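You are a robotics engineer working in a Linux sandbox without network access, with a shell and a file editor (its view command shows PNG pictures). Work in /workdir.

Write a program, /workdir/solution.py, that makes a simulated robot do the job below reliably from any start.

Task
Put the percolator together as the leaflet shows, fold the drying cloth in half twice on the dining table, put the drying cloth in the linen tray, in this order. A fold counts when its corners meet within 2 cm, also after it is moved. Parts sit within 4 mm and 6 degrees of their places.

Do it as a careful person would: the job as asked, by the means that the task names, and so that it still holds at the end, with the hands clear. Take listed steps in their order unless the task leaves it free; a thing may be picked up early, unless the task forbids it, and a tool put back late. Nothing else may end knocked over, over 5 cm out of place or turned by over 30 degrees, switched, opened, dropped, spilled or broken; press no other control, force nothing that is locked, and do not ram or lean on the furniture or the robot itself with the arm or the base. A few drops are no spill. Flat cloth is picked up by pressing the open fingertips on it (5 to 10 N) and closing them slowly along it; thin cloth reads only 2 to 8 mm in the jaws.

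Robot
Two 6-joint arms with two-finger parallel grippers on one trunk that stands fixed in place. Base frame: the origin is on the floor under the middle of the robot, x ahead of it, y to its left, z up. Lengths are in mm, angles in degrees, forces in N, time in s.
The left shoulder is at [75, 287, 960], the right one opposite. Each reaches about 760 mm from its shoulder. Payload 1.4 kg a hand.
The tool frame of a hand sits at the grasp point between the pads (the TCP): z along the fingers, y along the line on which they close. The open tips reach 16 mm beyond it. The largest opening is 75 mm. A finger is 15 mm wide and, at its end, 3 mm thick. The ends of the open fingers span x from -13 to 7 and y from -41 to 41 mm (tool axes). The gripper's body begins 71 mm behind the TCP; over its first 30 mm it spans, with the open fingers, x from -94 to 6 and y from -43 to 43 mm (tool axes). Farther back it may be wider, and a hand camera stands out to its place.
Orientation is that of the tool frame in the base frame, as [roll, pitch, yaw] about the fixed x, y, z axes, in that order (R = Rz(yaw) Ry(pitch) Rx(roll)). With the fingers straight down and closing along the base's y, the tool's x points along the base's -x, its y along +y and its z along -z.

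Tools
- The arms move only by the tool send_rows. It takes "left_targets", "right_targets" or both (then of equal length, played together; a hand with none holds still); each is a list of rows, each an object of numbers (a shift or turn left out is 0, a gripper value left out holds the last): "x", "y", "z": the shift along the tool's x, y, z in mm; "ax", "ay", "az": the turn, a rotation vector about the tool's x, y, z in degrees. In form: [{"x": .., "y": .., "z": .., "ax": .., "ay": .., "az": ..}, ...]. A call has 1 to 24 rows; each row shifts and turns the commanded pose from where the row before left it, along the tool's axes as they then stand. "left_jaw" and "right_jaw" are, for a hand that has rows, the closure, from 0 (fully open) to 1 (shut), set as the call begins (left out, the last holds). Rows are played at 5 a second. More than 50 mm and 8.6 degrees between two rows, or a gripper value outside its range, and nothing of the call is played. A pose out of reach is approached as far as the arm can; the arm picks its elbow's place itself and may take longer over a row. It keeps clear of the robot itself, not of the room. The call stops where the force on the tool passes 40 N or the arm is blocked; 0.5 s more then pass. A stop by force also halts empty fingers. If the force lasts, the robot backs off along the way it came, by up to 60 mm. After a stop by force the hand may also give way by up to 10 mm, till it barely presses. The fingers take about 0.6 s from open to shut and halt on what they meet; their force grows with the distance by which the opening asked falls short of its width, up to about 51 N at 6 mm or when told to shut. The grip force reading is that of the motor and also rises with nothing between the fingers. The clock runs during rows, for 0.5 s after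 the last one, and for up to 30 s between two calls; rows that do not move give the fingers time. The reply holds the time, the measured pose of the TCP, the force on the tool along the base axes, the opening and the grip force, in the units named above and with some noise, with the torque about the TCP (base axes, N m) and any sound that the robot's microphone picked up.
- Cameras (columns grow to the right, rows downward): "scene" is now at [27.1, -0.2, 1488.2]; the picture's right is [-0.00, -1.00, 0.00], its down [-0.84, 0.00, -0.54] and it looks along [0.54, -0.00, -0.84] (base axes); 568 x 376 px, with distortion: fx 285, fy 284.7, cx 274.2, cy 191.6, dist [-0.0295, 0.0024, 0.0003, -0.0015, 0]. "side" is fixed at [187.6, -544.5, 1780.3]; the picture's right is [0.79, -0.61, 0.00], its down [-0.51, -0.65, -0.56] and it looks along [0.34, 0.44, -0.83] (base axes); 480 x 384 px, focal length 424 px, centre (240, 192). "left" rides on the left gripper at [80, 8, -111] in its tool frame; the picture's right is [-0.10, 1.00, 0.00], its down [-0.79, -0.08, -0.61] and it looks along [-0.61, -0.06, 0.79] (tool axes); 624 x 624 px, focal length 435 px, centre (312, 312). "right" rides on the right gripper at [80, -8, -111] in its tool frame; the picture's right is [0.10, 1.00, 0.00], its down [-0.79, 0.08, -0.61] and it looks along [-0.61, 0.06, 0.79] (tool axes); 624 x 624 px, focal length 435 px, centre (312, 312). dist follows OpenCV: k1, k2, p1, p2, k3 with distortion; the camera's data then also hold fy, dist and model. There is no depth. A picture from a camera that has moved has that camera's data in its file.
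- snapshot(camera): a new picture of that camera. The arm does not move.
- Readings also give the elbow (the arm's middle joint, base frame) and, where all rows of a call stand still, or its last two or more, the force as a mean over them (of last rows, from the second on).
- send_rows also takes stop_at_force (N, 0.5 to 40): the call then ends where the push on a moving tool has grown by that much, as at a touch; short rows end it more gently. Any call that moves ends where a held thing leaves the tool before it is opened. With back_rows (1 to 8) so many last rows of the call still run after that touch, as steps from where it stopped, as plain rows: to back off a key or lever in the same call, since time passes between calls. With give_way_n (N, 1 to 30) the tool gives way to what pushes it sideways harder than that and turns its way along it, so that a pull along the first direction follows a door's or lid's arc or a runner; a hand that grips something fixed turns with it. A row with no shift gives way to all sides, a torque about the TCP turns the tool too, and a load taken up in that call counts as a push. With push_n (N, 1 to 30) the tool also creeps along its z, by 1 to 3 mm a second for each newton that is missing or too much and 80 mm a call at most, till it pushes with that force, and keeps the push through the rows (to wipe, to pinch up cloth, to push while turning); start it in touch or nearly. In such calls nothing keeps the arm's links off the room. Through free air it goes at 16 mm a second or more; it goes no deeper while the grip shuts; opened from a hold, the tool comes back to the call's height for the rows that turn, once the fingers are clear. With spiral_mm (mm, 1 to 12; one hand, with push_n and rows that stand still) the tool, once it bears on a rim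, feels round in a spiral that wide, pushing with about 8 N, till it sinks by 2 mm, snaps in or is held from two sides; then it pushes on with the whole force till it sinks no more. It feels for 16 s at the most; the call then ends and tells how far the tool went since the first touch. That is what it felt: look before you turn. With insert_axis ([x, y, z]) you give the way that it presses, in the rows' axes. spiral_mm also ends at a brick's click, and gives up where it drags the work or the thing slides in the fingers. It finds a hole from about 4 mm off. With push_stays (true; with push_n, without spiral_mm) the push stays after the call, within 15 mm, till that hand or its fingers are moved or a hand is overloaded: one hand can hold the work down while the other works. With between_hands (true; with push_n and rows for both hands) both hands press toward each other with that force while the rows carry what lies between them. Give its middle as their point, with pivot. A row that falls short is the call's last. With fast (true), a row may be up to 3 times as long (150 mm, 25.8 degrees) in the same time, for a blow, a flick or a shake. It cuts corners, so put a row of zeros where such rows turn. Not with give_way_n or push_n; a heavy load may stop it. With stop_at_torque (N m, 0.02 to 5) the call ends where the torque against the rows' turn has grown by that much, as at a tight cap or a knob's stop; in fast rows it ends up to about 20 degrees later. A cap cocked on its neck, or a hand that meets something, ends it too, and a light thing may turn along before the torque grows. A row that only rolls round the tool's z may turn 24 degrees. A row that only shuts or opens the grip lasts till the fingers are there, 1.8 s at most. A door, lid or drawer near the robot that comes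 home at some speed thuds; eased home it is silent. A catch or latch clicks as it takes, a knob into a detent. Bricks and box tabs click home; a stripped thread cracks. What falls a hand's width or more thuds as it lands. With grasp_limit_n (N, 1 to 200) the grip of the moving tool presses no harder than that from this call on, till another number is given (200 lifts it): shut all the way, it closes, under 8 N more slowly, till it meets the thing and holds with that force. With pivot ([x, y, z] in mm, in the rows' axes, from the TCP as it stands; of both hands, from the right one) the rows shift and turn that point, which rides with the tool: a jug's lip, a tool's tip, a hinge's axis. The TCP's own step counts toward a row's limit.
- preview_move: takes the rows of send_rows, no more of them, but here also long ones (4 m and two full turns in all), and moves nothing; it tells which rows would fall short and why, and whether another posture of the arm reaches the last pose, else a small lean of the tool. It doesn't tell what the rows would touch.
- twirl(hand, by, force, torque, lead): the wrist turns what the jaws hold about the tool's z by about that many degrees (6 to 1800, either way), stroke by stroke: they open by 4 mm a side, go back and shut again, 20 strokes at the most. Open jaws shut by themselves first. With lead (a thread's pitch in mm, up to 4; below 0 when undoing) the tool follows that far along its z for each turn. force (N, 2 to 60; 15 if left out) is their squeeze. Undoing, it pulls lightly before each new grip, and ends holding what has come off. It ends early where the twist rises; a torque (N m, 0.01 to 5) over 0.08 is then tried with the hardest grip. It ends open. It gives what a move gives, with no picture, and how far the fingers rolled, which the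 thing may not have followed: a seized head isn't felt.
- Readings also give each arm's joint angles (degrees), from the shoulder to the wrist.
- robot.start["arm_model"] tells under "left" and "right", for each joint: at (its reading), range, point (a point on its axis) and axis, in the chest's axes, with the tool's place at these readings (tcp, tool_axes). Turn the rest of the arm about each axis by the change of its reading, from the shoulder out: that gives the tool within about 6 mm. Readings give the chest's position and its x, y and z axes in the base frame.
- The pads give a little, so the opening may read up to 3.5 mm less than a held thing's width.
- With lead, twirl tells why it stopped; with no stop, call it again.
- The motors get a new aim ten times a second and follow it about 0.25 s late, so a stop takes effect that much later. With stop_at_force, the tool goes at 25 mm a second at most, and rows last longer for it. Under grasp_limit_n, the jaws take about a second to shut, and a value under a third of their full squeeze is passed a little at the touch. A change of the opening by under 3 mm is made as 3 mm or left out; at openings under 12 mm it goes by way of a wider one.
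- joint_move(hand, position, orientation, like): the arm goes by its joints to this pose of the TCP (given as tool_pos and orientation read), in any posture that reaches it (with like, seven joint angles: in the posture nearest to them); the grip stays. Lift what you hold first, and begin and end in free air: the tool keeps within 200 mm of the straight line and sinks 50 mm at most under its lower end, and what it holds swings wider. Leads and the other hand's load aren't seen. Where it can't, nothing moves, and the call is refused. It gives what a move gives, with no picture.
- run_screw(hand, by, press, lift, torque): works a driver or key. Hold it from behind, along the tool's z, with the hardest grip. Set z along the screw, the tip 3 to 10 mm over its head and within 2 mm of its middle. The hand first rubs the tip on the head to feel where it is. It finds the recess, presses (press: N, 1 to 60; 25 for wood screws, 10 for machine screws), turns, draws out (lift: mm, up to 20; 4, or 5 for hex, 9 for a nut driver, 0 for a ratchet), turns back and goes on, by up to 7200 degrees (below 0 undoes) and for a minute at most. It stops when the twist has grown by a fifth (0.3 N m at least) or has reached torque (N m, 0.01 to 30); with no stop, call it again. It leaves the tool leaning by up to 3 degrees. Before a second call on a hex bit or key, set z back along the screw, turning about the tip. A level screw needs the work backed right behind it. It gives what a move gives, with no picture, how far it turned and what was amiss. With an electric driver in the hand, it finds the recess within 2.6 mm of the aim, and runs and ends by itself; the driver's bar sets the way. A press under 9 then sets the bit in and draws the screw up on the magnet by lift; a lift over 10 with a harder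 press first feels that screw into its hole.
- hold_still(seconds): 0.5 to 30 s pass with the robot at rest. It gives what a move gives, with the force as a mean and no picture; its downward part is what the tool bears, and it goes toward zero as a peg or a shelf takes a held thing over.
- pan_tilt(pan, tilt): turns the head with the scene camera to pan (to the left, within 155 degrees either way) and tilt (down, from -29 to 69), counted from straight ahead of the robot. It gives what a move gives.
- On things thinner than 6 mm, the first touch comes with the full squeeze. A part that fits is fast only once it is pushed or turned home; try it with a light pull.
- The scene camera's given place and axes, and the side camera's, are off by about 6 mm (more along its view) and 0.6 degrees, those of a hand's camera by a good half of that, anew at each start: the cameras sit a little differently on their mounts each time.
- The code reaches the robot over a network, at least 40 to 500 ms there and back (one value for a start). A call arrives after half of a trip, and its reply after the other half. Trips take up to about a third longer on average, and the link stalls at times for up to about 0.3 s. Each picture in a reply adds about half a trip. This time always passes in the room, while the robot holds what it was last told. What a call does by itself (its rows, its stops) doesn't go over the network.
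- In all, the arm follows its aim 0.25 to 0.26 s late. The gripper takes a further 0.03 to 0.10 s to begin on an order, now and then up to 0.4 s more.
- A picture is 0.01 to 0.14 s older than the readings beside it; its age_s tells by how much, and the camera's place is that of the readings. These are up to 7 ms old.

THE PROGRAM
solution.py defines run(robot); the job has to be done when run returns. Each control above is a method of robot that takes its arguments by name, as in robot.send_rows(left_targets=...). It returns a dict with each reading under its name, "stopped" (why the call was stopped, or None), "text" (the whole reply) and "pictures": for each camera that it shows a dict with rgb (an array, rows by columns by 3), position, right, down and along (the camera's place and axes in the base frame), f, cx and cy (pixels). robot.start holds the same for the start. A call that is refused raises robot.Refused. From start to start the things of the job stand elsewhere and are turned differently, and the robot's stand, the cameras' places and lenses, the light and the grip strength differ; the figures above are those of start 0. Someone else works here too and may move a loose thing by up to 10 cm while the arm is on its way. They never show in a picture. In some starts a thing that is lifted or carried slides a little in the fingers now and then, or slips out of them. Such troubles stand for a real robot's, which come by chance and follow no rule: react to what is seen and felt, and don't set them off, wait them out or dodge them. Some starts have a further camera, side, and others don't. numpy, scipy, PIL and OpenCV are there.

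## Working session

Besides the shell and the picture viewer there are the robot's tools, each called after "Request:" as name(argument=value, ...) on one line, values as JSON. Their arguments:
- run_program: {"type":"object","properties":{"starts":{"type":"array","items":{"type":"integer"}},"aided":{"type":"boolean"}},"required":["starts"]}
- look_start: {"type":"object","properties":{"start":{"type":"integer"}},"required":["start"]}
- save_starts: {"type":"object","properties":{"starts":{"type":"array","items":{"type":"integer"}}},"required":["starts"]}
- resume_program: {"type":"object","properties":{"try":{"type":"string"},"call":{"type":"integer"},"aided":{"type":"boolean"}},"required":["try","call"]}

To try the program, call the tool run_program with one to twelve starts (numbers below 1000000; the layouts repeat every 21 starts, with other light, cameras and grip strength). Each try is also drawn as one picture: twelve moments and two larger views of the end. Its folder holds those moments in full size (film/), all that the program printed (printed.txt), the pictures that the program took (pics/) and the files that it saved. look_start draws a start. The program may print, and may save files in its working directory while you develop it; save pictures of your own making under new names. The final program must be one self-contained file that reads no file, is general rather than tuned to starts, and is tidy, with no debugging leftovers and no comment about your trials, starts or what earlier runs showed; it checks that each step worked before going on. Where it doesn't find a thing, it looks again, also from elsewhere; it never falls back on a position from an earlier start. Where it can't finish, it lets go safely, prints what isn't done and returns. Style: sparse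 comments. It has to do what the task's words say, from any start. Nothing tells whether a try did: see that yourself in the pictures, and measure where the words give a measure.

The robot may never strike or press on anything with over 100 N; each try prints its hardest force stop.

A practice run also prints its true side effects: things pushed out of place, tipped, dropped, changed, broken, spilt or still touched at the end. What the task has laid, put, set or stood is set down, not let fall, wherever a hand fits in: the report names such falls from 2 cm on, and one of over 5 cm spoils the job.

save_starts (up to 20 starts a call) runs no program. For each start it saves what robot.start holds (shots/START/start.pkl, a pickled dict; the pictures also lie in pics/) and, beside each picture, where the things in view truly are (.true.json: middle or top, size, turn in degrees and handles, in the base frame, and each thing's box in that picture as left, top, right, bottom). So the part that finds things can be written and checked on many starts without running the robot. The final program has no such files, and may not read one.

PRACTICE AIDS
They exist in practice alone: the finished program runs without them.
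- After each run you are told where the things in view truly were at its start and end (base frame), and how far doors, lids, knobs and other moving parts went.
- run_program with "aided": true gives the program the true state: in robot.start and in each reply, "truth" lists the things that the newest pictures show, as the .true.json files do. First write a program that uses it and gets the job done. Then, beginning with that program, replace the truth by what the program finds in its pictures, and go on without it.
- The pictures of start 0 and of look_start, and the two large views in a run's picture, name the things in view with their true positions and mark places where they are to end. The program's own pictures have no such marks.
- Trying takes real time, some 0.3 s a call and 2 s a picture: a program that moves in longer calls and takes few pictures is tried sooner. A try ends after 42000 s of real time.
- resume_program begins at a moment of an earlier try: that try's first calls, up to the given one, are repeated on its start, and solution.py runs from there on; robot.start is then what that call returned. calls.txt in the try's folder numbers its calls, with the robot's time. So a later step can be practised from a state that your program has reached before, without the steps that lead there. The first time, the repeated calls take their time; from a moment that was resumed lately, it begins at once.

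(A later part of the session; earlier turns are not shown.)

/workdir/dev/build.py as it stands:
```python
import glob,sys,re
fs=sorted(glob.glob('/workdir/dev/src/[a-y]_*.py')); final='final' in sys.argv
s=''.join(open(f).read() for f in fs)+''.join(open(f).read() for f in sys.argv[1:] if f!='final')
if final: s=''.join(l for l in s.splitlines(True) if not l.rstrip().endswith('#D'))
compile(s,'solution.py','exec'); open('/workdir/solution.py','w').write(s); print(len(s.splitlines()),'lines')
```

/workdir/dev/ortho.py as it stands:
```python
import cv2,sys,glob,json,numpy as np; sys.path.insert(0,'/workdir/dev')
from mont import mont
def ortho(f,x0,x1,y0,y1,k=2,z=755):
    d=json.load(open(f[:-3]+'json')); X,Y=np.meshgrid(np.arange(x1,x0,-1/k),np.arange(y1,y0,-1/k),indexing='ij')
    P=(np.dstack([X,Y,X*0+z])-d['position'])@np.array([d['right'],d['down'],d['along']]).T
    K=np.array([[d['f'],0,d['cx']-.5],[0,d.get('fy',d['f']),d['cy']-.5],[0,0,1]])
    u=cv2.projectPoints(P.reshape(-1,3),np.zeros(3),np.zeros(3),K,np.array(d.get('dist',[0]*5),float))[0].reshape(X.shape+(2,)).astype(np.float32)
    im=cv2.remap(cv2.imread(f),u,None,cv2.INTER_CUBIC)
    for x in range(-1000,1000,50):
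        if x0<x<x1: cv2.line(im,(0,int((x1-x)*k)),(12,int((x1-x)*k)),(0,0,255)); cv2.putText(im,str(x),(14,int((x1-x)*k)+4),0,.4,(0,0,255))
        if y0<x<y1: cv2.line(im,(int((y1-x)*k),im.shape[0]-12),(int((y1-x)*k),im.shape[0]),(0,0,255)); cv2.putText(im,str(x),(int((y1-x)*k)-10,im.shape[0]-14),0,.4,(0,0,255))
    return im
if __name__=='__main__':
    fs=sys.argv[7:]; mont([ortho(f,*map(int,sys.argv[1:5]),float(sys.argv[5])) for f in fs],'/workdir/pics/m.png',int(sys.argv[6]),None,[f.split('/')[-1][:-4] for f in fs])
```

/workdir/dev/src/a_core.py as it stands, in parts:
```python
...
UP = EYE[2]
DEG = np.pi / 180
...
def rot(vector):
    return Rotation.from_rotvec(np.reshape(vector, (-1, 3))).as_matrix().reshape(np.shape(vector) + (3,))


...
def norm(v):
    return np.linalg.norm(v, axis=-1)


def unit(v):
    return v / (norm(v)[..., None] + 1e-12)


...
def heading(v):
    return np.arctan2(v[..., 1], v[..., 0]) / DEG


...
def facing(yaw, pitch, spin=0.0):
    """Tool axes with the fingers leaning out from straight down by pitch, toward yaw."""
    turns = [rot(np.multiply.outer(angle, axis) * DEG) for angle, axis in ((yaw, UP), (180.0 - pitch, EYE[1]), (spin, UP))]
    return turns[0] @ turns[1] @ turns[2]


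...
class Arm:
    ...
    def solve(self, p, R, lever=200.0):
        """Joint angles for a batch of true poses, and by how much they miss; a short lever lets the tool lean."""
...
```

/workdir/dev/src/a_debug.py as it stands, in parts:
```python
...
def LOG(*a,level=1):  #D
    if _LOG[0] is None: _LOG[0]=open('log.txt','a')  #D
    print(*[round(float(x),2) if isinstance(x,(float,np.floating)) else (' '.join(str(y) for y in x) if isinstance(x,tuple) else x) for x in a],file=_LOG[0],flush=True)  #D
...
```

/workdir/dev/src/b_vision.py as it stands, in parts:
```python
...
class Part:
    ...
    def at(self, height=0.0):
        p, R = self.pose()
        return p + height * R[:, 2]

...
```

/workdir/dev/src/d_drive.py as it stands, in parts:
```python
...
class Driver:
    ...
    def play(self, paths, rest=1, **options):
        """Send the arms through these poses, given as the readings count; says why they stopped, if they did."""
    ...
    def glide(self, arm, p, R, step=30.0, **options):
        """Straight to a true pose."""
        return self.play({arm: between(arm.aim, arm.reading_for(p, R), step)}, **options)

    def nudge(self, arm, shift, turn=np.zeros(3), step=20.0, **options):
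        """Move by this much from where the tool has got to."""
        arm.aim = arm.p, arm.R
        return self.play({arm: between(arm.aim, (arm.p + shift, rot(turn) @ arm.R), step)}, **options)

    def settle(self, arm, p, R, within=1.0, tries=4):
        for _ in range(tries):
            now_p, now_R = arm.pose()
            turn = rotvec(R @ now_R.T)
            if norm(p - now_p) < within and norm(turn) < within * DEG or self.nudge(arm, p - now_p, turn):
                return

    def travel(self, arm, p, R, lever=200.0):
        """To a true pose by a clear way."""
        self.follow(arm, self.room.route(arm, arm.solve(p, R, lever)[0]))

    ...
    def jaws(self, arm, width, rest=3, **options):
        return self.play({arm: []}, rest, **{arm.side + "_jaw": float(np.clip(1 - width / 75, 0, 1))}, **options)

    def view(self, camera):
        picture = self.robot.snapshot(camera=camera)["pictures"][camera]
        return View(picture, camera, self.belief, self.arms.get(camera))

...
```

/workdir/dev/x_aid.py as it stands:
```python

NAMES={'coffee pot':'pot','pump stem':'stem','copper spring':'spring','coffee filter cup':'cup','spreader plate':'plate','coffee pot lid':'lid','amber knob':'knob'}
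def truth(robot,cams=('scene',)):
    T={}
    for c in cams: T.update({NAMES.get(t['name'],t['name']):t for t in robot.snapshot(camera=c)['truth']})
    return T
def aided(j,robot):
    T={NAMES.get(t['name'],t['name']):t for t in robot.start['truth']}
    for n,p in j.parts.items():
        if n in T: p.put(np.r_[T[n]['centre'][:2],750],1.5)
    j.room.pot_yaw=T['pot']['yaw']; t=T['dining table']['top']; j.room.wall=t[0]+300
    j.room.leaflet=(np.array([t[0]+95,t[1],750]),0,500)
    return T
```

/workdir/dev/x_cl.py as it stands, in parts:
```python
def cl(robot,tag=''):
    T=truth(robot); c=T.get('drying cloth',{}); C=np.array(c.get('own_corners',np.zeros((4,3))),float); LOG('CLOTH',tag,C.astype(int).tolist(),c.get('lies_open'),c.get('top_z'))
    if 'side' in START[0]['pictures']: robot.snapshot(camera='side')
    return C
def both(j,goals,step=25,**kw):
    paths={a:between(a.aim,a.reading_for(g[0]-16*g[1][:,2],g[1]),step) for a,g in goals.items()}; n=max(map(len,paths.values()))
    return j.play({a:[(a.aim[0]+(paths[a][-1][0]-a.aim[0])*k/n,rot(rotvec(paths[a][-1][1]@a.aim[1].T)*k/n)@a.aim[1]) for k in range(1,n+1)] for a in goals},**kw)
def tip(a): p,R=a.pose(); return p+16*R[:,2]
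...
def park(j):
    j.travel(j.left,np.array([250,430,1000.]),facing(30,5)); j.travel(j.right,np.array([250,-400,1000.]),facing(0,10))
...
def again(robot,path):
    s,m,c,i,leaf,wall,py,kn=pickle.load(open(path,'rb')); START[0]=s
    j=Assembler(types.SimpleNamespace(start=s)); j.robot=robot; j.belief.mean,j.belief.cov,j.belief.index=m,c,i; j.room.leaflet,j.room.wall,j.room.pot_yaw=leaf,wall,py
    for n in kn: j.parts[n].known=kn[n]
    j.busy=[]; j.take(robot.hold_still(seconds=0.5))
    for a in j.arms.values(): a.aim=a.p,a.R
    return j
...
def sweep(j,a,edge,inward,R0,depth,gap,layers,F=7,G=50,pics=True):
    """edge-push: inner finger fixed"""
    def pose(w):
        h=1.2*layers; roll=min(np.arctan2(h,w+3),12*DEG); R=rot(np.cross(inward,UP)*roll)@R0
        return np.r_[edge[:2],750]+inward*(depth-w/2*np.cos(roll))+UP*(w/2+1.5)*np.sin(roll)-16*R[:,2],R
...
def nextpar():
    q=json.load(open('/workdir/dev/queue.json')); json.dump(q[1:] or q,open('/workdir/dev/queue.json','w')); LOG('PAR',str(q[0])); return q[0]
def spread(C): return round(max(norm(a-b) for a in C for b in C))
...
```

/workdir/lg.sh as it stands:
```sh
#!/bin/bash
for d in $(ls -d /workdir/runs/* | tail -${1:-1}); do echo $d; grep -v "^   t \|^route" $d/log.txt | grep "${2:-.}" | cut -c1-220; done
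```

```bash
cd /workdir && cat dev/cv.py dev/mont.py; ls runs/021_start2/pics | tail -20; python3 dev/mont.py 3 520 $(ls runs/021_start2/pics/*side.png | tail -4) $(ls runs/021_start2/pics/*scene.png | tail -2)
```

```text
import cv2,sys,glob,json,numpy as np; sys.path.insert(0,'/workdir/dev')
from mont import mont
# cv.py run cam x y half cols width [first last]: crops about a world point
run,cam=sys.argv[1:3]; x,y,half,cols,w=map(int,sys.argv[3:8]); fs=sorted(glob.glob(f'/workdir/runs/{run}*/pics/*_{cam}.png'))
if len(sys.argv)>8: fs=eval('fs['+sys.argv[8]+']') if ',' not in sys.argv[8] else [fs[int(i)] for i in sys.argv[8].split(',')]
ims=[]
for f in fs:
    d=json.load(open(f[:-3]+'json')); X=np.array([d['right'],d['down'],d['along']])@(np.array([x,y,790])-d['position']); u=X[:2]/X[2]*d['f']+[d['cx'],d['cy']]; r=int(half/X[2]*d['f'])
    ims.append(cv2.resize(cv2.getRectSubPix(cv2.imread(f),(2*r,int(1.6*r)),tuple(map(float,u))),(w,int(w*.8)),interpolation=cv2.INTER_CUBIC))
mont(ims,'/workdir/pics/m.png',cols,None,[f.split('/')[-1][:3] for f in fs])
import sys,cv2,numpy as np
def mont(ims,out,cols=3,w=None,labels=None):
    ims=[cv2.imread(i) if isinstance(i,str) else i for i in ims]
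    if w: ims=[cv2.resize(i,(w,int(i.shape[0]*w/i.shape[1])),interpolation=cv2.INTER_AREA if w<i.shape[1] else cv2.INTER_CUBIC) for i in ims]
    H=max(i.shape[0] for i in ims);W=max(i.shape[1] for i in ims)
    rows=(len(ims)+cols-1)//cols
    M=np.zeros((rows*H,cols*W,3),np.uint8)
    for k,i in enumerate(ims):
        i=i.copy()
        cv2.putText(i,str(labels[k] if labels else k),(4,18),0,.55,(0,255,255),2)
        M[k//cols*H:k//cols*H+i.shape[0],k%cols*W:k%cols*W+i.shape[1]]=i
    cv2.imwrite(out,M)
if __name__=='__main__':
    f=sys.argv[3:]
    mont(f,'/workdir/pics/m.png',int(sys.argv[1]),int(sys.argv[2]),[x.split('/')[-1][:-4] for x in f])
092_left.json
092_left.png
095_left.json
095_left.png
096_scene.json
096_scene.png
097_side.json
097_side.png
102_scene.json
102_scene.png
103_side.json
103_side.png
105_scene.json
105_scene.png
106_side.json
106_side.png
114_scene.json
114_scene.png
115_side.json
115_side.png
```

View /workdir/pics/m.png

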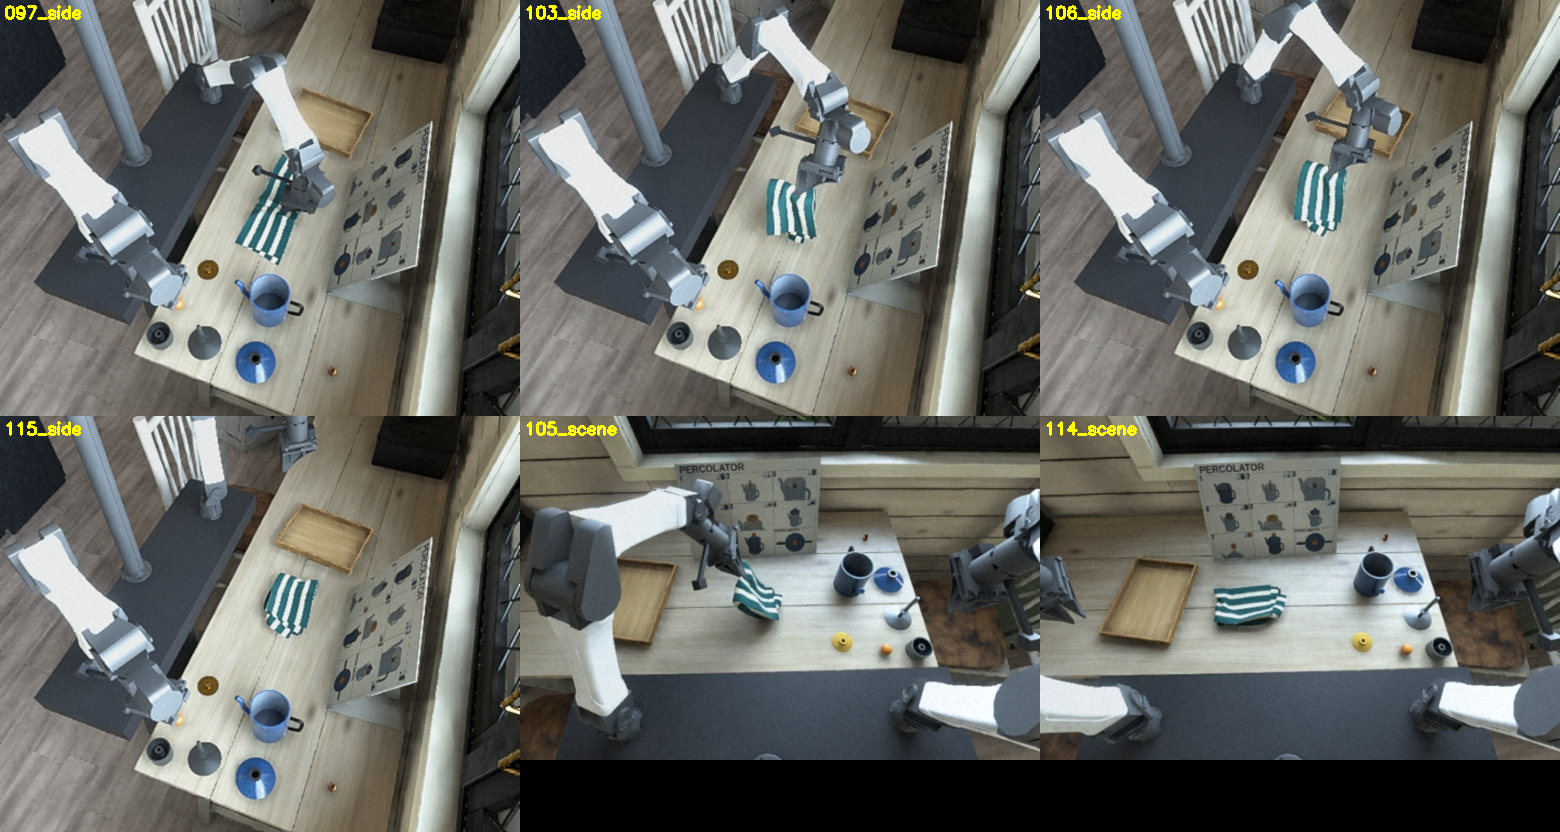

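```bash
cd /workdir && cat >> dev/x_cl.py <<'EOF'
def lean_for(a,t,R0,toward,most=50):
    """least lean (wrist away from `toward`) that reaches tip t"""
    for r in range(0,most+1,5):
        R=rot(np.cross(toward,UP)*r*DEG)@R0
        if a.solve(t-16*R[:,2],R)[1]<.5: return r
    return most
def result(j,robot,tag='end'):
    park(j); C=cl(robot,tag); LOG('RESULT',spread(C),(C-C.mean(0))[:,:2].round().astype(int).tolist(),C[:,2].astype(int).tolist()); return C
EOF
cat > dev/x4.py <<'EOF'
def run(robot):
    j=again(robot,'/workdir/runs/020_start2/strip.pkl'); L,Rr=j.left,j.right; P=nextpar()
    C=cl(robot); r,l=C[:2].mean(0),C[2:].mean(0); ey=unit(l-r); ex=np.cross(ey,UP); yaw=heading(ex)
    a=L; e=-ey; R=facing(yaw,0); M=(r+l)/2; d=P['d']
    sweep(j,a,l-d*ex,e,R,P['depth'],10,P['lay'],F=P['F'],pics=False); j.view('left'); cl(robot,'pinched')
    t0=np.r_[tip(a)[:2],753]; half=(M-t0)@e; LOG('half',half,'WIDTH',a.width)
    for s,z in((.35,.3),(1,.75),(1.5,.45),(2,.1)):
        t=t0+e*s*half+UP*z*half; k=lean_for(a,t,R,e); both(j,{a:(t,rot(np.cross(e,UP)*k*DEG)@R)}); cl(robot,(s,k,a.width)); j.view('left')
    j.jaws(a,30,rest=5); j.view('left'); j.nudge(a,50*UP+20*e); j.view('left'); result(j,robot)
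EOF
python3 dev/build.py dev/x_aid.py dev/x_cl.py dev/x4.py; echo '[{"d":25,"depth":40,"lay":2,"F":7},{"d":25,"depth":52,"lay":3,"F":12},{"d":45,"depth":46,"lay":2,"F":10}]' > dev/queue.json
```

```text
1008 lines
```

Request:
resume_program(try="020_start2", call=62, aided=true)

```text
start 2: the program ran to its end; ended at 122 s after 43 calls; force stops 0; side effects: none; picture: runs/028_start2/film.png
truly, at the start (base frame, mm): coffee pot middle [456.0, -267.0, 807.0], turned -1.0 degrees; pump stem middle [338.0, -400.0, 815.0], turned 165.0 degrees; copper spring middle [645.0, -360.0, 760.0], turned 36.0 degrees; coffee filter cup middle [234.0, -426.0, 770.0], turned -76.0 degrees; spreader plate middle [266.0, -219.0, 757.0], turned 1.0 degrees; coffee pot lid middle [470.0, -401.0, 773.0], turned -155.0 degrees; amber knob middle [236.0, -337.0, 765.0], turned 2.0 degrees; drying cloth middle [375.0, 41.0, 751.0], its own corners [[226.0, -164.0, 751.0], [508.0, -166.0, 751.0], [517.0, 237.0, 751.0], [235.0, 239.0, 751.0]], 100% lying open; dining table top [471.0, 30.0, 750.0], turned -90.0 degrees; linen tray top [417.0, 411.0, 757.0], turned -99.0 degrees; leaflet middle [666.0, 38.0, 883.0], turned -87.0 degrees
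truly, at the end (base frame, mm): coffee pot middle [456.0, -267.0, 807.0], turned -1.0 degrees; pump stem middle [338.0, -400.0, 815.0], turned 165.0 degrees; copper spring middle [645.0, -360.0, 760.0], turned 36.0 degrees; coffee filter cup middle [234.0, -426.0, 770.0], turned -76.0 degrees; spreader plate middle [266.0, -219.0, 757.0], turned 1.0 degrees; coffee pot lid middle [470.0, -401.0, 773.0], turned -155.0 degrees; amber knob middle [236.0, -337.0, 765.0], turned 2.0 degrees; drying cloth middle [383.0, -62.0, 756.0], its own corners [[442.0, -169.0, 751.0], [440.0, -164.0, 753.0], [445.0, -157.0, 770.0], [437.0, -130.0, 766.0]], 27% lying open; dining table top [471.0, 30.0, 750.0], turned -90.0 degrees; linen tray top [417.0, 411.0, 757.0], turned -99.0 degrees; linen tray middle [417.0, 411.0, 765.0], turned -99.0 degrees
```

Request:
resume_program(try="020_start2", call=62, aided=true)

```text
start 2: the program ran to its end; ended at 122 s after 46 calls; force stops 0; side effects: none; picture: runs/029_start2/film.png
truly, at the start (base frame, mm): coffee pot middle [456.0, -267.0, 807.0], turned -1.0 degrees; pump stem middle [338.0, -400.0, 815.0], turned 165.0 degrees; copper spring middle [645.0, -360.0, 760.0], turned 36.0 degrees; coffee filter cup middle [234.0, -426.0, 770.0], turned -76.0 degrees; spreader plate middle [266.0, -219.0, 757.0], turned 1.0 degrees; coffee pot lid middle [470.0, -401.0, 773.0], turned -155.0 degrees; amber knob middle [236.0, -337.0, 765.0], turned 2.0 degrees; drying cloth middle [375.0, 41.0, 751.0], its own corners [[226.0, -164.0, 751.0], [508.0, -166.0, 751.0], [517.0, 237.0, 751.0], [235.0, 239.0, 751.0]], 100% lying open; dining table top [471.0, 30.0, 750.0], turned -90.0 degrees; linen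 tray top [417.0, 411.0, 757.0], turned -99.0 degrees; leaflet middle [666.0, 38.0, 883.0], turned -87.0 degrees
truly, at the end (base frame, mm): coffee pot middle [456.0, -267.0, 807.0], turned -1.0 degrees; pump stem middle [338.0, -400.0, 815.0], turned 165.0 degrees; copper spring middle [645.0, -360.0, 760.0], turned 36.0 degrees; coffee filter cup middle [234.0, -426.0, 770.0], turned -76.0 degrees; spreader plate middle [266.0, -219.0, 757.0], turned 1.0 degrees; coffee pot lid middle [470.0, -401.0, 773.0], turned -155.0 degrees; amber knob middle [236.0, -337.0, 765.0], turned 2.0 degrees; drying cloth middle [376.0, -83.0, 757.0], its own corners [[437.0, -192.0, 751.0], [435.0, -186.0, 753.0], [451.0, -134.0, 760.0], [443.0, -137.0, 762.0]], 27% lying open; dining table top [471.0, 30.0, 750.0], turned -90.0 degrees; linen tray top [417.0, 411.0, 757.0], turned -99.0 degrees; linen tray middle [417.0, 411.0, 765.0], turned -99.0 degrees
```

Request:
resume_program(try="020_start2", call=62, aided=true)

```text
start 2: the program ran to its end; ended at 119 s after 44 calls; force stops 0; side effects: none; picture: runs/030_start2/film.png
truly, at the start (base frame, mm): coffee pot middle [456.0, -267.0, 807.0], turned -1.0 degrees; pump stem middle [338.0, -400.0, 815.0], turned 165.0 degrees; copper spring middle [645.0, -360.0, 760.0], turned 36.0 degrees; coffee filter cup middle [234.0, -426.0, 770.0], turned -76.0 degrees; spreader plate middle [266.0, -219.0, 757.0], turned 1.0 degrees; coffee pot lid middle [470.0, -401.0, 773.0], turned -155.0 degrees; amber knob middle [236.0, -337.0, 765.0], turned 2.0 degrees; drying cloth middle [375.0, 41.0, 751.0], its own corners [[226.0, -164.0, 751.0], [508.0, -166.0, 751.0], [517.0, 237.0, 751.0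], [235.0, 239.0, 751.0]], 100% lying open; dining table top [471.0, 30.0, 750.0], turned -90.0 degrees; linen tray top [417.0, 411.0, 757.0], turned -99.0 degrees; leaflet middle [666.0, 38.0, 883.0], turned -87.0 degrees
truly, at the end (base frame, mm): coffee pot middle [456.0, -267.0, 807.0], turned -1.0 degrees; pump stem middle [338.0, -400.0, 815.0], turned 165.0 degrees; copper spring middle [645.0, -360.0, 760.0], turned 36.0 degrees; coffee filter cup middle [234.0, -426.0, 770.0], turned -76.0 degrees; spreader plate middle [266.0, -219.0, 757.0], turned 1.0 degrees; coffee pot lid middle [470.0, -401.0, 773.0], turned -155.0 degrees; amber knob middle [236.0, -337.0, 765.0], turned 2.0 degrees; drying cloth middle [378.0, -60.0, 756.0], its own corners [[440.0, -165.0, 751.0], [438.0, -159.0, 753.0], [440.0, -143.0, 781.0], [430.0, -108.0, 777.0]], 26% lying open; dining table top [471.0, 30.0, 750.0], turned -90.0 degrees; linen tray top [417.0, 411.0, 757.0], turned -99.0 degrees; linen tray middle [417.0, 411.0, 765.0], turned -99.0 degrees
```

```bash
cd /workdir && ./lg.sh 3 "PAR\|RESULT\|half\|CLOTH"
```

```text
/workdir/runs/028_start2
PAR {'d': 25, 'depth': 40, 'lay': 2, 'F': 7}
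CLOTH  [[440, -168, 751], [438, -162, 753], [448, 238, 753], [447, 235, 751]] 0.52 768.0
CLOTH pinched [[442, -160, 751], [440, -155, 753], [447, 200, 756], [439, 199, 751]] 0.51 769.0
half 163.81 WIDTH 3.6
CLOTH 0.35 0 3.3 [[443, -161, 751], [441, -156, 753], [439, 138, 788], [431, 138, 783]] 0.44 811.0
CLOTH 1 0 3.3 [[443, -161, 751], [441, -156, 753], [444, 33, 874], [436, 33, 869]] 0.33 887.0
CLOTH 1.5 5 3.3 [[443, -161, 751], [441, -156, 753], [444, -46, 825], [436, -47, 820]] 0.29 838.0
CLOTH 2 20 3.6 [[442, -170, 751], [440, -165, 753], [442, -123, 768], [434, -124, 764]] 0.27 787.0
CLOTH end [[442, -169, 751], [440, -164, 753], [445, -157, 770], [437, -130, 766]] 0.27 786.0
RESULT 42 [[1, -14], [-1, -9], [4, -2], [-4, 25]] [751, 753, 770, 766]
/workdir/runs/029_start2
PAR {'d': 25, 'depth': 52, 'lay': 3, 'F': 12}
CLOTH  [[440, -168, 751], [438, -162, 753], [448, 238, 753], [447, 235, 751]] 0.52 768.0
CLOTH pinched [[445, -155, 751], [443, -150, 753], [448, 203, 754], [447, 203, 752]] 0.5 771.0
half 162.18 WIDTH 10.5
CLOTH 0.35 0 3.3 [[439, -185, 751], [437, -180, 753], [435, 120, 788], [435, 119, 779]] 0.44 806.0
CLOTH 1 0 3.3 [[439, -186, 751], [437, -180, 753], [443, 34, 880], [442, 33, 871]] 0.33 897.0
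CLOTH 1.5 5 3.3 [[439, -186, 751], [437, -180, 753], [444, -45, 831], [443, -47, 822]] 0.28 848.0
CLOTH 2 20 3.3 [[437, -192, 751], [435, -186, 753], [441, -121, 776], [441, -125, 767]] 0.27 792.0
CLOTH end [[437, -192, 751], [435, -186, 753], [451, -134, 760], [443, -137, 762]] 0.27 785.0
RESULT 60 [[-4, -30], [-6, -24], [10, 28], [2, 25]] [751, 753, 760, 762]
/workdir/runs/030_start2
PAR {'d': 45, 'depth': 46, 'lay': 2, 'F': 10}
CLOTH  [[440, -168, 751], [438, -162, 753], [448, 238, 753], [447, 235, 751]] 0.52 768.0
CLOTH pinched [[441, -158, 751], [440, -153, 753], [448, 197, 752], [444, 196, 751]] 0.47 785.0
half 150.32 WIDTH 3.3
CLOTH 0.35 0 3.0 [[442, -159, 751], [441, -154, 753], [432, 149, 779], [420, 151, 773]] 0.42 808.0
CLOTH 1 0 3.0 [[442, -159, 751], [441, -154, 753], [445, 43, 862], [433, 48, 854]] 0.32 889.0
CLOTH 1.5 0 3.0 [[442, -159, 751], [441, -154, 753], [445, -32, 817], [433, -27, 809]] 0.29 844.0
CLOTH 2 15 3.0 [[440, -165, 751], [438, -159, 753], [434, -94, 767], [421, -96, 761]] 0.26 789.0
CLOTH end [[440, -165, 751], [438, -159, 753], [440, -143, 781], [430, -108, 777]] 0.26 782.0
RESULT 63 [[3, -21], [1, -15], [3, 1], [-7, 36]] [751, 753, 781, 777]
```

```bash
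cd /workdir && python3 dev/mont.py 6 260 $(for r in 028 029 030; do ls runs/${r}_start2/pics/*left.png | tail -7 | sed -n '1p;2p;3p;5p;6p;7p'; done); cp pics/m.png pics/a.png; python3 dev/ortho.py 250 520 -250 100 1.4 3 $(for r in 028 029 030; do ls runs/${r}_start2/pics/*side.png | tail -1; done); python3 -c "
import cv2,numpy as np; a=cv2.imread('pics/a.png'); b=cv2.imread('pics/m.png'); b=np.pad(b,((0,0),(0,a.shape[1]-b.shape[1]),(0,0))); cv2.imwrite('pics/m.png',np.vstack([a,b]))"
```

```text
(no output)
```

View /workdir/pics/m.png

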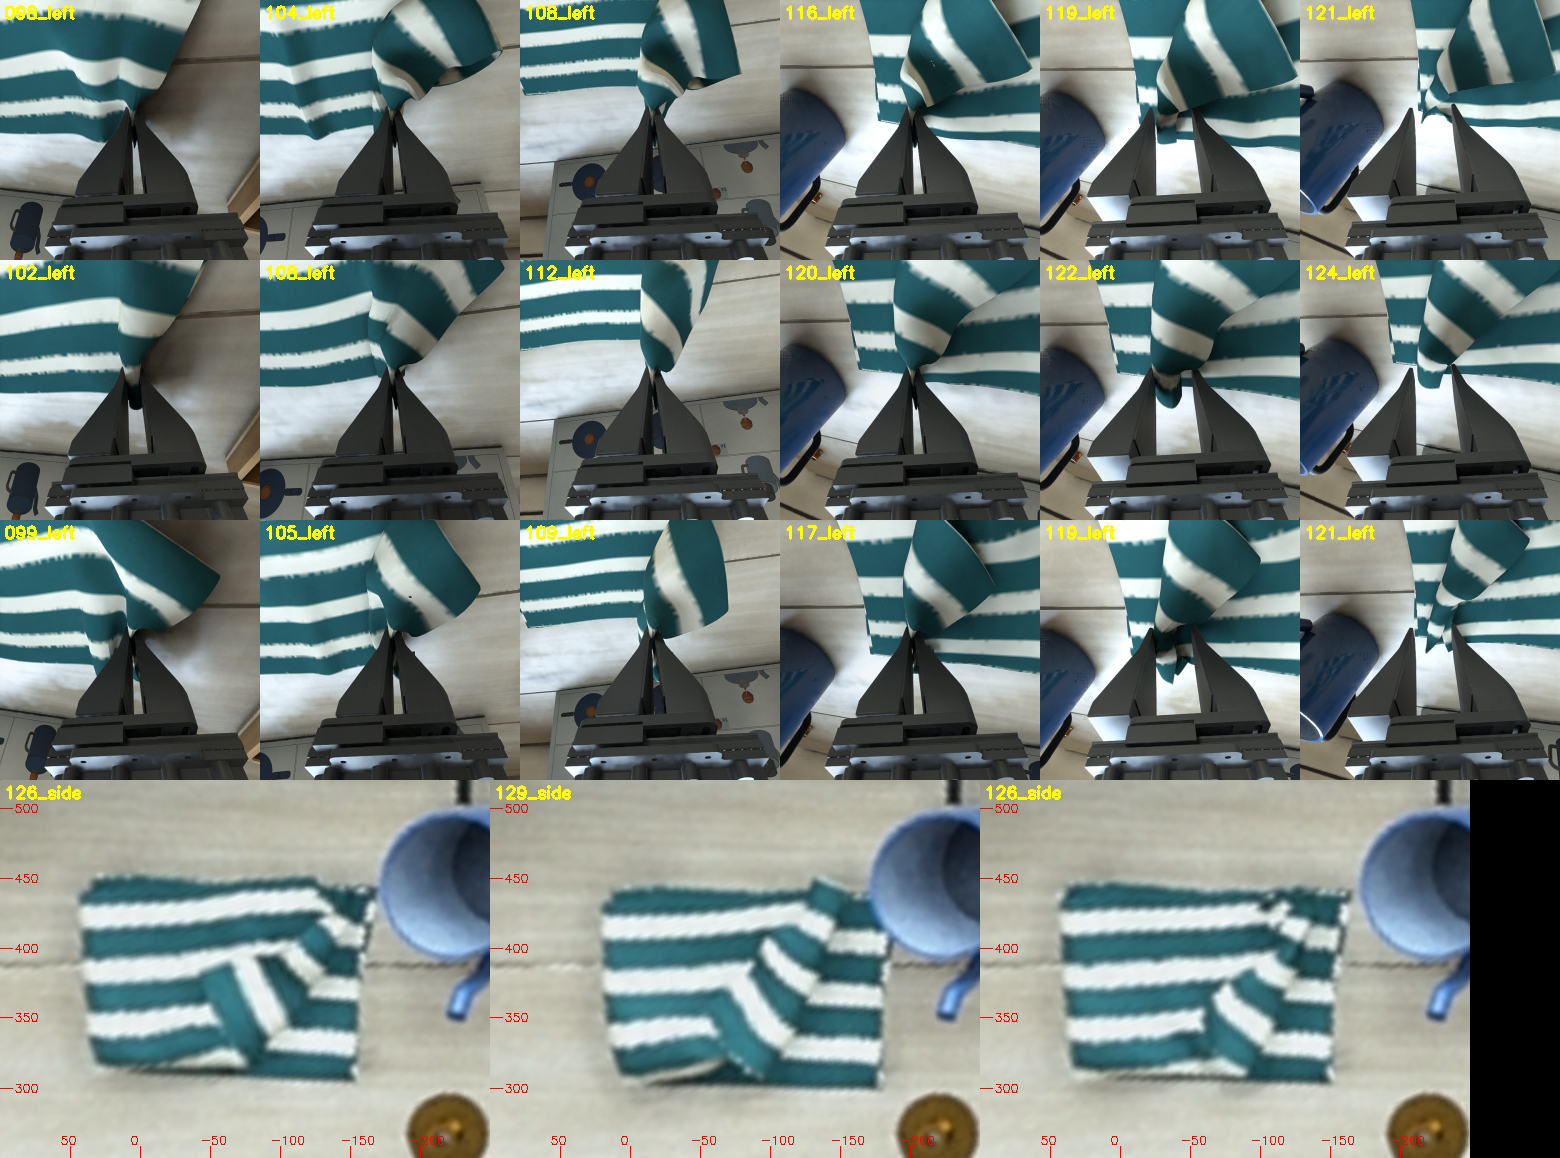

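```bash
cd /workdir && cat > dev/x4.py <<'EOF'
def corners(robot): return np.array(truth(robot)['drying cloth']['own_corners'],float)
def run(robot):
    j=again(robot,'/workdir/runs/020_start2/strip.pkl'); L,Rr=j.left,j.right; P=nextpar()
    C=cl(robot); r,l=C[:2].mean(0),C[2:].mean(0); ey=unit(l-r); ex=np.cross(ey,UP); yaw=heading(ex)
    a=L; R=facing(yaw,P.get('pitch',0)); at=(r+l)/2-P['d']*ex; at[2]=752; w=P['w']; F=P['F']
    j.jaws(a,w); j.travel(a,at+30*UP-16*R[:,2],R)
    j.glide(a,at+8*UP-16*R[:,2],R,10); j.settle(a,at+8*UP-16*R[:,2],R)
    ax=list(map(float,-UP@a.pose()[1]))
    j.play({a:[]},12,push_n=F,insert_axis=ax,push_stays=True); C0=corners(robot); LOG('at',tip(a)-at,a.force,a.pose()[1][2,1]/DEG)
    for w in list(np.arange(w-10,9,-10))+[0]:
        j.jaws(a,w,rest=4 if w else 8,push_n=F,insert_axis=ax,push_stays=True,grasp_limit_n=50); D=corners(robot)-C0
        LOG('STEP',w,a.width,(D@ey).round().astype(int),(D@ex).round().astype(int),(tip(a)-at).round(1),round(a.pose()[1][2,1]/DEG,1)); j.view('left')
    a.aim=a.p,a.R
    for z in (60,90,70):
        both(j,{a:(tip(a)+z*UP,R)}); D=corners(robot)-tip(a); LOG('STEP up',a.width,norm(D).round().astype(int),(D@ex).round().astype(int),D[:,2].round().astype(int))
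    j.view('left')
EOF
python3 dev/build.py dev/x_aid.py dev/x_cl.py dev/x4.py; echo '[{"d":28,"w":74,"F":8},{"d":28,"w":74,"F":16},{"d":28,"w":74,"F":26}]' > dev/queue.json
```

```text
1015 lines
```

Request:
resume_program(try="020_start2", call=62, aided=true)

```text
start 2: the program ran to its end; ended at 120 s after 40 calls; force stops 0; side effects: drying towel is still touched; picture: runs/031_start2/film.png
truly, at the start (base frame, mm): coffee pot middle [456.0, -267.0, 807.0], turned -1.0 degrees; pump stem middle [338.0, -400.0, 815.0], turned 165.0 degrees; copper spring middle [645.0, -360.0, 760.0], turned 36.0 degrees; coffee filter cup middle [234.0, -426.0, 770.0], turned -76.0 degrees; spreader plate middle [266.0, -219.0, 757.0], turned 1.0 degrees; coffee pot lid middle [470.0, -401.0, 773.0], turned -155.0 degrees; amber knob middle [236.0, -337.0, 765.0], turned 2.0 degrees; drying cloth middle [375.0, 41.0, 751.0], its own corners [[226.0, -164.0, 751.0], [508.0, -166.0, 751.0], [517.0, 237.0, 751.0], [235.0, 239.0, 751.0]], 100% lying open; dining table top [471.0, 30.0, 750.0], turned -90.0 degrees; linen tray top [417.0, 411.0, 757.0], turned -99.0 degrees; leaflet middle [666.0, 38.0, 883.0], turned -87.0 degrees
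truly, at the end (base frame, mm): coffee pot middle [456.0, -267.0, 807.0], turned -1.0 degrees; pump stem middle [338.0, -400.0, 815.0], turned 165.0 degrees; copper spring middle [645.0, -360.0, 760.0], turned 36.0 degrees; coffee filter cup middle [234.0, -426.0, 770.0], turned -76.0 degrees; spreader plate middle [266.0, -219.0, 757.0], turned 1.0 degrees; coffee pot lid middle [470.0, -401.0, 773.0], turned -155.0 degrees; amber knob middle [236.0, -337.0, 765.0], turned 2.0 degrees; drying cloth middle [393.0, 36.0, 835.0], its own corners [[477.0, 9.0, 751.0], [476.0, 25.0, 759.0], [465.0, 37.0, 753.0], [460.0, 48.0, 751.0]], 15% lying open; dining table top [471.0, 30.0, 750.0], turned -90.0 degrees; linen tray top [417.0, 411.0, 757.0], turned -99.0 degrees; leaflet middle [666.0, 38.0, 883.0], turned -87.0 degrees; linen tray middle [417.0, 411.0, 765.0], turned -99.0 degrees
```

Request:
resume_program(try="020_start2", call=62, aided=true)

```text
start 2: the program ran to its end; ended at 115 s after 40 calls; force stops 0; side effects: drying towel is still touched; picture: runs/032_start2/film.png
truly, at the start (base frame, mm): coffee pot middle [456.0, -267.0, 807.0], turned -1.0 degrees; pump stem middle [338.0, -400.0, 815.0], turned 165.0 degrees; copper spring middle [645.0, -360.0, 760.0], turned 36.0 degrees; coffee filter cup middle [234.0, -426.0, 770.0], turned -76.0 degrees; spreader plate middle [266.0, -219.0, 757.0], turned 1.0 degrees; coffee pot lid middle [470.0, -401.0, 773.0], turned -155.0 degrees; amber knob middle [236.0, -337.0, 765.0], turned 2.0 degrees; drying cloth middle [375.0, 41.0, 751.0], its own corners [[226.0, -164.0, 751.0], [508.0, -166.0, 751.0], [517.0, 237.0, 751.0], [235.0, 239.0, 751.0]], 100% lying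 open; dining table top [471.0, 30.0, 750.0], turned -90.0 degrees; linen tray top [417.0, 411.0, 757.0], turned -99.0 degrees; leaflet middle [666.0, 38.0, 883.0], turned -87.0 degrees
truly, at the end (base frame, mm): coffee pot middle [456.0, -267.0, 807.0], turned -1.0 degrees; pump stem middle [338.0, -400.0, 815.0], turned 165.0 degrees; copper spring middle [645.0, -360.0, 760.0], turned 36.0 degrees; coffee filter cup middle [234.0, -426.0, 770.0], turned -76.0 degrees; spreader plate middle [266.0, -219.0, 757.0], turned 1.0 degrees; coffee pot lid middle [470.0, -401.0, 773.0], turned -155.0 degrees; amber knob middle [236.0, -337.0, 765.0], turned 2.0 degrees; drying cloth middle [399.0, 29.0, 829.0], its own corners [[483.0, 5.0, 751.0], [481.0, 26.0, 754.0], [478.0, 42.0, 751.0], [467.0, 59.0, 751.0]], 15% lying open; dining table top [471.0, 30.0, 750.0], turned -90.0 degrees; linen tray top [417.0, 411.0, 757.0], turned -99.0 degrees; leaflet middle [666.0, 38.0, 883.0], turned -87.0 degrees; linen tray middle [417.0, 411.0, 765.0], turned -99.0 degrees
```

Request:
resume_program(try="020_start2", call=62, aided=true)

```text
start 2: the program ran to its end; ended at 111 s after 37 calls; force stops 0; side effects: drying towel is still touched; picture: runs/033_start2/film.png
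truly, at the start (base frame, mm): coffee pot middle [456.0, -267.0, 807.0], turned -1.0 degrees; pump stem middle [338.0, -400.0, 815.0], turned 165.0 degrees; copper spring middle [645.0, -360.0, 760.0], turned 36.0 degrees; coffee filter cup middle [234.0, -426.0, 770.0], turned -76.0 degrees; spreader plate middle [266.0, -219.0, 757.0], turned 1.0 degrees; coffee pot lid middle [470.0, -401.0, 773.0], turned -155.0 degrees; amber knob middle [236.0, -337.0, 765.0], turned 2.0 degrees; drying cloth middle [375.0, 41.0, 751.0], its own corners [[226.0, -164.0, 751.0], [508.0, -166.0, 751.0], [517.0, 237.0, 751.0], [235.0, 239.0, 751.0]], 100% lying open; dining table top [471.0, 30.0, 750.0], turned -90.0 degrees; linen tray top [417.0, 411.0, 757.0], turned -99.0 degrees; leaflet middle [666.0, 38.0, 883.0], turned -87.0 degrees
truly, at the end (base frame, mm): coffee pot middle [456.0, -267.0, 807.0], turned -1.0 degrees; pump stem middle [338.0, -400.0, 815.0], turned 165.0 degrees; copper spring middle [645.0, -360.0, 760.0], turned 36.0 degrees; coffee filter cup middle [234.0, -426.0, 770.0], turned -76.0 degrees; spreader plate middle [266.0, -219.0, 757.0], turned 1.0 degrees; coffee pot lid middle [470.0, -401.0, 773.0], turned -155.0 degrees; amber knob middle [236.0, -337.0, 765.0], turned 2.0 degrees; drying cloth middle [395.0, 29.0, 819.0], its own corners [[476.0, -34.0, 751.0], [481.0, -8.0, 751.0], [475.0, 57.0, 751.0], [470.0, 69.0, 751.0]], 20% lying open; dining table top [471.0, 30.0, 750.0], turned -90.0 degrees; linen tray top [417.0, 411.0, 757.0], turned -99.0 degrees; leaflet middle [666.0, 38.0, 883.0], turned -87.0 degrees; linen tray middle [417.0, 411.0, 765.0], turned -99.0 degrees
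```

```bash
cd /workdir && ./lg.sh 3 "PAR\|STEP\|^at"
```

```text
/workdir/runs/031_start2
PAR {'d': 28, 'w': 74, 'F': 8}
at [-2.14  0.29  2.11] [-0.3 -0.1  7. ] 0.13
STEP 64 62.4 [ 6  6 -7 -8] [4 4 4 4] [-1.8 -1.2  1.7] 0.0
STEP 54 54.3 [  9   9 -13 -13] [6 6 7 7] [-1.  -0.7  1.6] -0.1
STEP 44 42.3 [ 16  15 -21 -21] [10 10 10 11] [-0.7 -2.4  1.9] -0.1
STEP 34 33.9 [ 17  19 -30 -30] [11 13 14 15] [ 0.  -3.4  1.8] -0.8
STEP 24 22.5 [ 20  24 -32 -31] [13 16 15 15] [ 0.1 -2.3  1.8] -0.6
STEP 14 14.4 [ 19  32 -37 -34] [12 20 17 15] [ 0.3 -2.8  1.7] -0.5
STEP 0 3.3 [ 19  33 -47 -34] [12 21 23 15] [ 0.5 -2.6  1.7] -0.6
STEP up 3.3 [187 169 166 172] [44 52 54 45] [-32 -31 -31 -32]
STEP up 3.3 [170 157 153 157] [56 62 58 51] [-123 -122 -121 -123]
STEP up 3.3 [180 170 172 173] [64 63 51 46] [-166 -158 -164 -166]
/workdir/runs/032_start2
PAR {'d': 28, 'w': 74, 'F': 16}
at [-0.34 -1.48  0.91] [-3.1  1.1 13. ] -0.18
STEP 64 62.4 [ 8  7 -6 -6] [4 5 3 4] [ 0.5 -1.5  0.7] 0.0
STEP 54 52.2 [ 12  11 -11 -12] [6 7 6 6] [ 0.8 -1.8  0.5] 0.0
STEP 44 42.3 [ 17  16 -17 -18] [9 9 9 9] [ 1.4 -2.1  0.5] -0.1
STEP 34 32.4 [ 23  22 -23 -23] [13 13 11 11] [ 1.8 -1.9  0.5] 0.0
STEP 24 24.9 [ 23  28 -28 -27] [13 16 14 14] [-2.4  1.6  3.2] 0.3
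STEP 14 14.1 [ 22  27 -34 -27] [13 16 21 14] [ 0.3 -1.1  1.5] -0.2
STEP 0 3.3 [ 22  33 -43 -29] [13 19 28 14] [ 0.7 -1.4  0.6] -0.3
STEP up 3.3 [186 169 168 175] [41 47 56 41] [-15 -14 -15 -15]
STEP up 3.3 [173 158 156 160] [52 58 62 48] [-107 -106 -107 -107]
STEP up 3.3 [176 169 172 170] [67 65 61 50] [-160 -156 -160 -160]
/workdir/runs/033_start2
PAR {'d': 28, 'w': 74, 'F': 26}
at [ 0.3  -1.   -0.15] [-2.5  3.3 21. ] 0.13
STEP 64 64.5 [ 6  6 -8 -8] [4 4 5 5] [ 1.4 -3.  -0.5] -0.1
STEP 54 54.0 [ 10  10 -15 -15] [7 7 8 8] [ 2.  -4.2 -0.9] -0.1
STEP 44 42.6 [ 15  14 -20 -21] [ 9  9 10 10] [ 3.1 -3.7 -1. ] -0.4
STEP 34 32.1 [ 21  21 -25 -25] [12 12 12 13] [ 0.7 -0.1  4.7] 0.3
STEP 24 23.7 [ 17  23 -33 -29] [12 17 16 14] [ 4.4 -3.8  1.5] -0.6
STEP 14 12.9 [ 19  28 -37 -30] [13 21 17 14] [ 4.7 -3.8 -0.1] -0.4
STEP 0 3.3 [ 19  35 -43 -33] [14 25 19 13] [ 5.  -3.9 -0.7] -0.3
STEP up 3.3 [185 167 168 173] [37 47 42 35] [-4 -3 -2 -4]
STEP up 3.3 [178 161 157 163] [45 55 53 45] [-77 -76 -76 -77]
STEP up 3.3 [171 165 160 161] [61 66 58 53] [-147 -147 -147 -147]
```

```bash
cd /workdir && cat > dev/x4.py <<'EOF'
def corners(robot): return np.array(truth(robot)['drying cloth']['own_corners'],float)
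def run(robot):
    j=again(robot,'/workdir/runs/020_start2/strip.pkl'); L,Rr=j.left,j.right; P=nextpar()
    C=cl(robot); r,l=C[:2].mean(0),C[2:].mean(0); ey=unit(l-r); ex=np.cross(ey,UP); yaw=heading(ex)
    a=L; R=facing(yaw,P.get('pitch',0),P.get('spin',0)); at=(r+l)/2-P['d']*ex; at[2]=752; w=P['w']; F=P['F']
    LOG('STEP miss',a.solve(at-16*R[:,2],R)[1])
    j.jaws(a,w); j.travel(a,at+30*UP-16*R[:,2],R)
    j.glide(a,at+10*UP-16*R[:,2],R,10); j.settle(a,at+10*UP-16*R[:,2],R)
    ax=list(map(float,-UP@a.pose()[1]))
    j.play({a:[]},12,push_n=F,insert_axis=ax,push_stays=True); C0=corners(robot); LOG('at',tip(a)-at,a.force,a.pose()[1][2,1]/DEG)
    for w in (54,34,24,14,0):
        if w<P.get('stop',-1):
            if not P.get('up'): P['up']=1; j.nudge(a,P['lift']*UP)
            j.jaws(a,w,rest=4 if w else 8,grasp_limit_n=P.get('G',50))
        else: j.jaws(a,w,rest=4 if w else 8,push_n=F,insert_axis=ax,push_stays=True,grasp_limit_n=P.get('G',50))
        D=corners(robot)-C0
        LOG('STEP',w,a.width,(D@ey).round().astype(int),(D@ex).round().astype(int),(tip(a)-at).round(1),round(a.pose()[1][2,1]/DEG,1)); j.view('left')
    a.aim=a.p,a.R
    for z in (120,110):
        both(j,{a:(tip(a)+z*UP-20*ex,R)}); D=corners(robot)-tip(a); LOG('STEP up',a.width,norm(D).round().astype(int),(D@ex).round().astype(int),(D@ey).round().astype(int),(tip(a)+D)[:,2].round().astype(int))
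    j.view('left'); j.view('side')
EOF
python3 dev/build.py dev/x_aid.py dev/x_cl.py dev/x4.py; echo '[{"d":20,"w":74,"F":14,"stop":30,"lift":10},{"d":20,"w":74,"F":14,"pitch":42},{"d":12,"w":74,"F":14,"pitch":30,"spin":180}]' > dev/queue.json
```

```text
1020 lines
```

Request:
resume_program(try="020_start2", call=62, aided=true)

```text
start 2: the program ran to its end; ended at 112 s after 34 calls; force stops 0; side effects: drying towel is still touched; picture: runs/034_start2/film.png
truly, at the start (base frame, mm): coffee pot middle [456.0, -267.0, 807.0], turned -1.0 degrees; pump stem middle [338.0, -400.0, 815.0], turned 165.0 degrees; copper spring middle [645.0, -360.0, 760.0], turned 36.0 degrees; coffee filter cup middle [234.0, -426.0, 770.0], turned -76.0 degrees; spreader plate middle [266.0, -219.0, 757.0], turned 1.0 degrees; coffee pot lid middle [470.0, -401.0, 773.0], turned -155.0 degrees; amber knob middle [236.0, -337.0, 765.0], turned 2.0 degrees; drying cloth middle [375.0, 41.0, 751.0], its own corners [[226.0, -164.0, 751.0], [508.0, -166.0, 751.0], [517.0, 237.0, 751.0], [235.0, 239.0, 751.0]], 100% lying open; dining table top [471.0, 30.0, 750.0], turned -90.0 degrees; linen tray top [417.0, 411.0, 757.0], turned -99.0 degrees; leaflet middle [666.0, 38.0, 883.0], turned -87.0 degrees
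truly, at the end (base frame, mm): coffee pot middle [456.0, -267.0, 807.0], turned -1.0 degrees; pump stem middle [338.0, -400.0, 815.0], turned 165.0 degrees; copper spring middle [645.0, -360.0, 760.0], turned 36.0 degrees; coffee filter cup middle [234.0, -426.0, 770.0], turned -76.0 degrees; spreader plate middle [266.0, -219.0, 757.0], turned 1.0 degrees; coffee pot lid middle [470.0, -401.0, 773.0], turned -155.0 degrees; amber knob middle [236.0, -337.0, 765.0], turned 2.0 degrees; drying cloth middle [376.0, 37.0, 841.0], its own corners [[465.0, 10.0, 752.0], [460.0, 14.0, 778.0], [466.0, 38.0, 768.0], [442.0, 22.0, 753.0]], 16% lying open; dining table top [471.0, 30.0, 750.0], turned -90.0 degrees; leaflet middle [666.0, 38.0, 883.0], turned -87.0 degrees; linen tray middle [417.0, 411.0, 765.0], turned -99.0 degrees
```

Request:
resume_program(try="020_start2", call=62, aided=true)

```text
start 2: the program ran to its end; ended at 107 s after 30 calls; force stops 0; side effects: none; picture: runs/035_start2/film.png
truly, at the start (base frame, mm): coffee pot middle [456.0, -267.0, 807.0], turned -1.0 degrees; pump stem middle [338.0, -400.0, 815.0], turned 165.0 degrees; copper spring middle [645.0, -360.0, 760.0], turned 36.0 degrees; coffee filter cup middle [234.0, -426.0, 770.0], turned -76.0 degrees; spreader plate middle [266.0, -219.0, 757.0], turned 1.0 degrees; coffee pot lid middle [470.0, -401.0, 773.0], turned -155.0 degrees; amber knob middle [236.0, -337.0, 765.0], turned 2.0 degrees; drying cloth middle [375.0, 41.0, 751.0], its own corners [[226.0, -164.0, 751.0], [508.0, -166.0, 751.0], [517.0, 237.0, 751.0], [235.0, 239.0, 751.0]], 100% lying open; dining table top [471.0, 30.0, 750.0], turned -90.0 degrees; linen tray top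 [417.0, 411.0, 757.0], turned -99.0 degrees; leaflet middle [666.0, 38.0, 883.0], turned -87.0 degrees
truly, at the end (base frame, mm): coffee pot middle [456.0, -267.0, 807.0], turned -1.0 degrees; pump stem middle [338.0, -400.0, 815.0], turned 165.0 degrees; copper spring middle [645.0, -360.0, 760.0], turned 36.0 degrees; coffee filter cup middle [234.0, -426.0, 770.0], turned -76.0 degrees; spreader plate middle [266.0, -219.0, 757.0], turned 1.0 degrees; coffee pot lid middle [470.0, -401.0, 773.0], turned -155.0 degrees; amber knob middle [236.0, -337.0, 765.0], turned 2.0 degrees; drying cloth middle [396.0, -3.0, 752.0], its own corners [[432.0, -216.0, 751.0], [432.0, -209.0, 753.0], [492.0, 177.0, 753.0], [492.0, 174.0, 751.0]], 52% lying open; dining table top [471.0, 30.0, 750.0], turned -90.0 degrees; linen tray top [417.0, 411.0, 757.0], turned -99.0 degrees; leaflet middle [666.0, 38.0, 883.0], turned -87.0 degrees; linen tray middle [417.0, 411.0, 765.0], turned -99.0 degrees
```

Request:
resume_program(try="020_start2", call=62, aided=true)

```text
start 2: the program ran to its end; ended at 112 s after 34 calls; force stops 0; side effects: drying towel is still touched; picture: runs/036_start2/film.png
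truly, at the start (base frame, mm): coffee pot middle [456.0, -267.0, 807.0], turned -1.0 degrees; pump stem middle [338.0, -400.0, 815.0], turned 165.0 degrees; copper spring middle [645.0, -360.0, 760.0], turned 36.0 degrees; coffee filter cup middle [234.0, -426.0, 770.0], turned -76.0 degrees; spreader plate middle [266.0, -219.0, 757.0], turned 1.0 degrees; coffee pot lid middle [470.0, -401.0, 773.0], turned -155.0 degrees; amber knob middle [236.0, -337.0, 765.0], turned 2.0 degrees; drying cloth middle [375.0, 41.0, 751.0], its own corners [[226.0, -164.0, 751.0], [508.0, -166.0, 751.0], [517.0, 237.0, 751.0], [235.0, 239.0, 751.0]], 100% lying open; dining table top [471.0, 30.0, 750.0], turned -90.0 degrees; linen tray top [417.0, 411.0, 757.0], turned -99.0 degrees; leaflet middle [666.0, 38.0, 883.0], turned -87.0 degrees
truly, at the end (base frame, mm): coffee pot middle [456.0, -267.0, 807.0], turned -1.0 degrees; pump stem middle [338.0, -400.0, 815.0], turned 165.0 degrees; copper spring middle [645.0, -360.0, 760.0], turned 36.0 degrees; coffee filter cup middle [234.0, -426.0, 770.0], turned -76.0 degrees; spreader plate middle [266.0, -219.0, 757.0], turned 1.0 degrees; coffee pot lid middle [470.0, -401.0, 773.0], turned -155.0 degrees; amber knob middle [236.0, -337.0, 765.0], turned 2.0 degrees; drying cloth middle [397.0, 23.0, 754.0], its own corners [[447.0, -156.0, 751.0], [452.0, -140.0, 753.0], [459.0, 196.0, 752.0], [453.0, 198.0, 751.0]], 44% lying open; dining table top [471.0, 30.0, 750.0], turned -90.0 degrees; linen tray top [417.0, 411.0, 757.0], turned -99.0 degrees; leaflet middle [666.0, 38.0, 883.0], turned -87.0 degrees; linen tray middle [417.0, 411.0, 765.0], turned -99.0 degrees
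```

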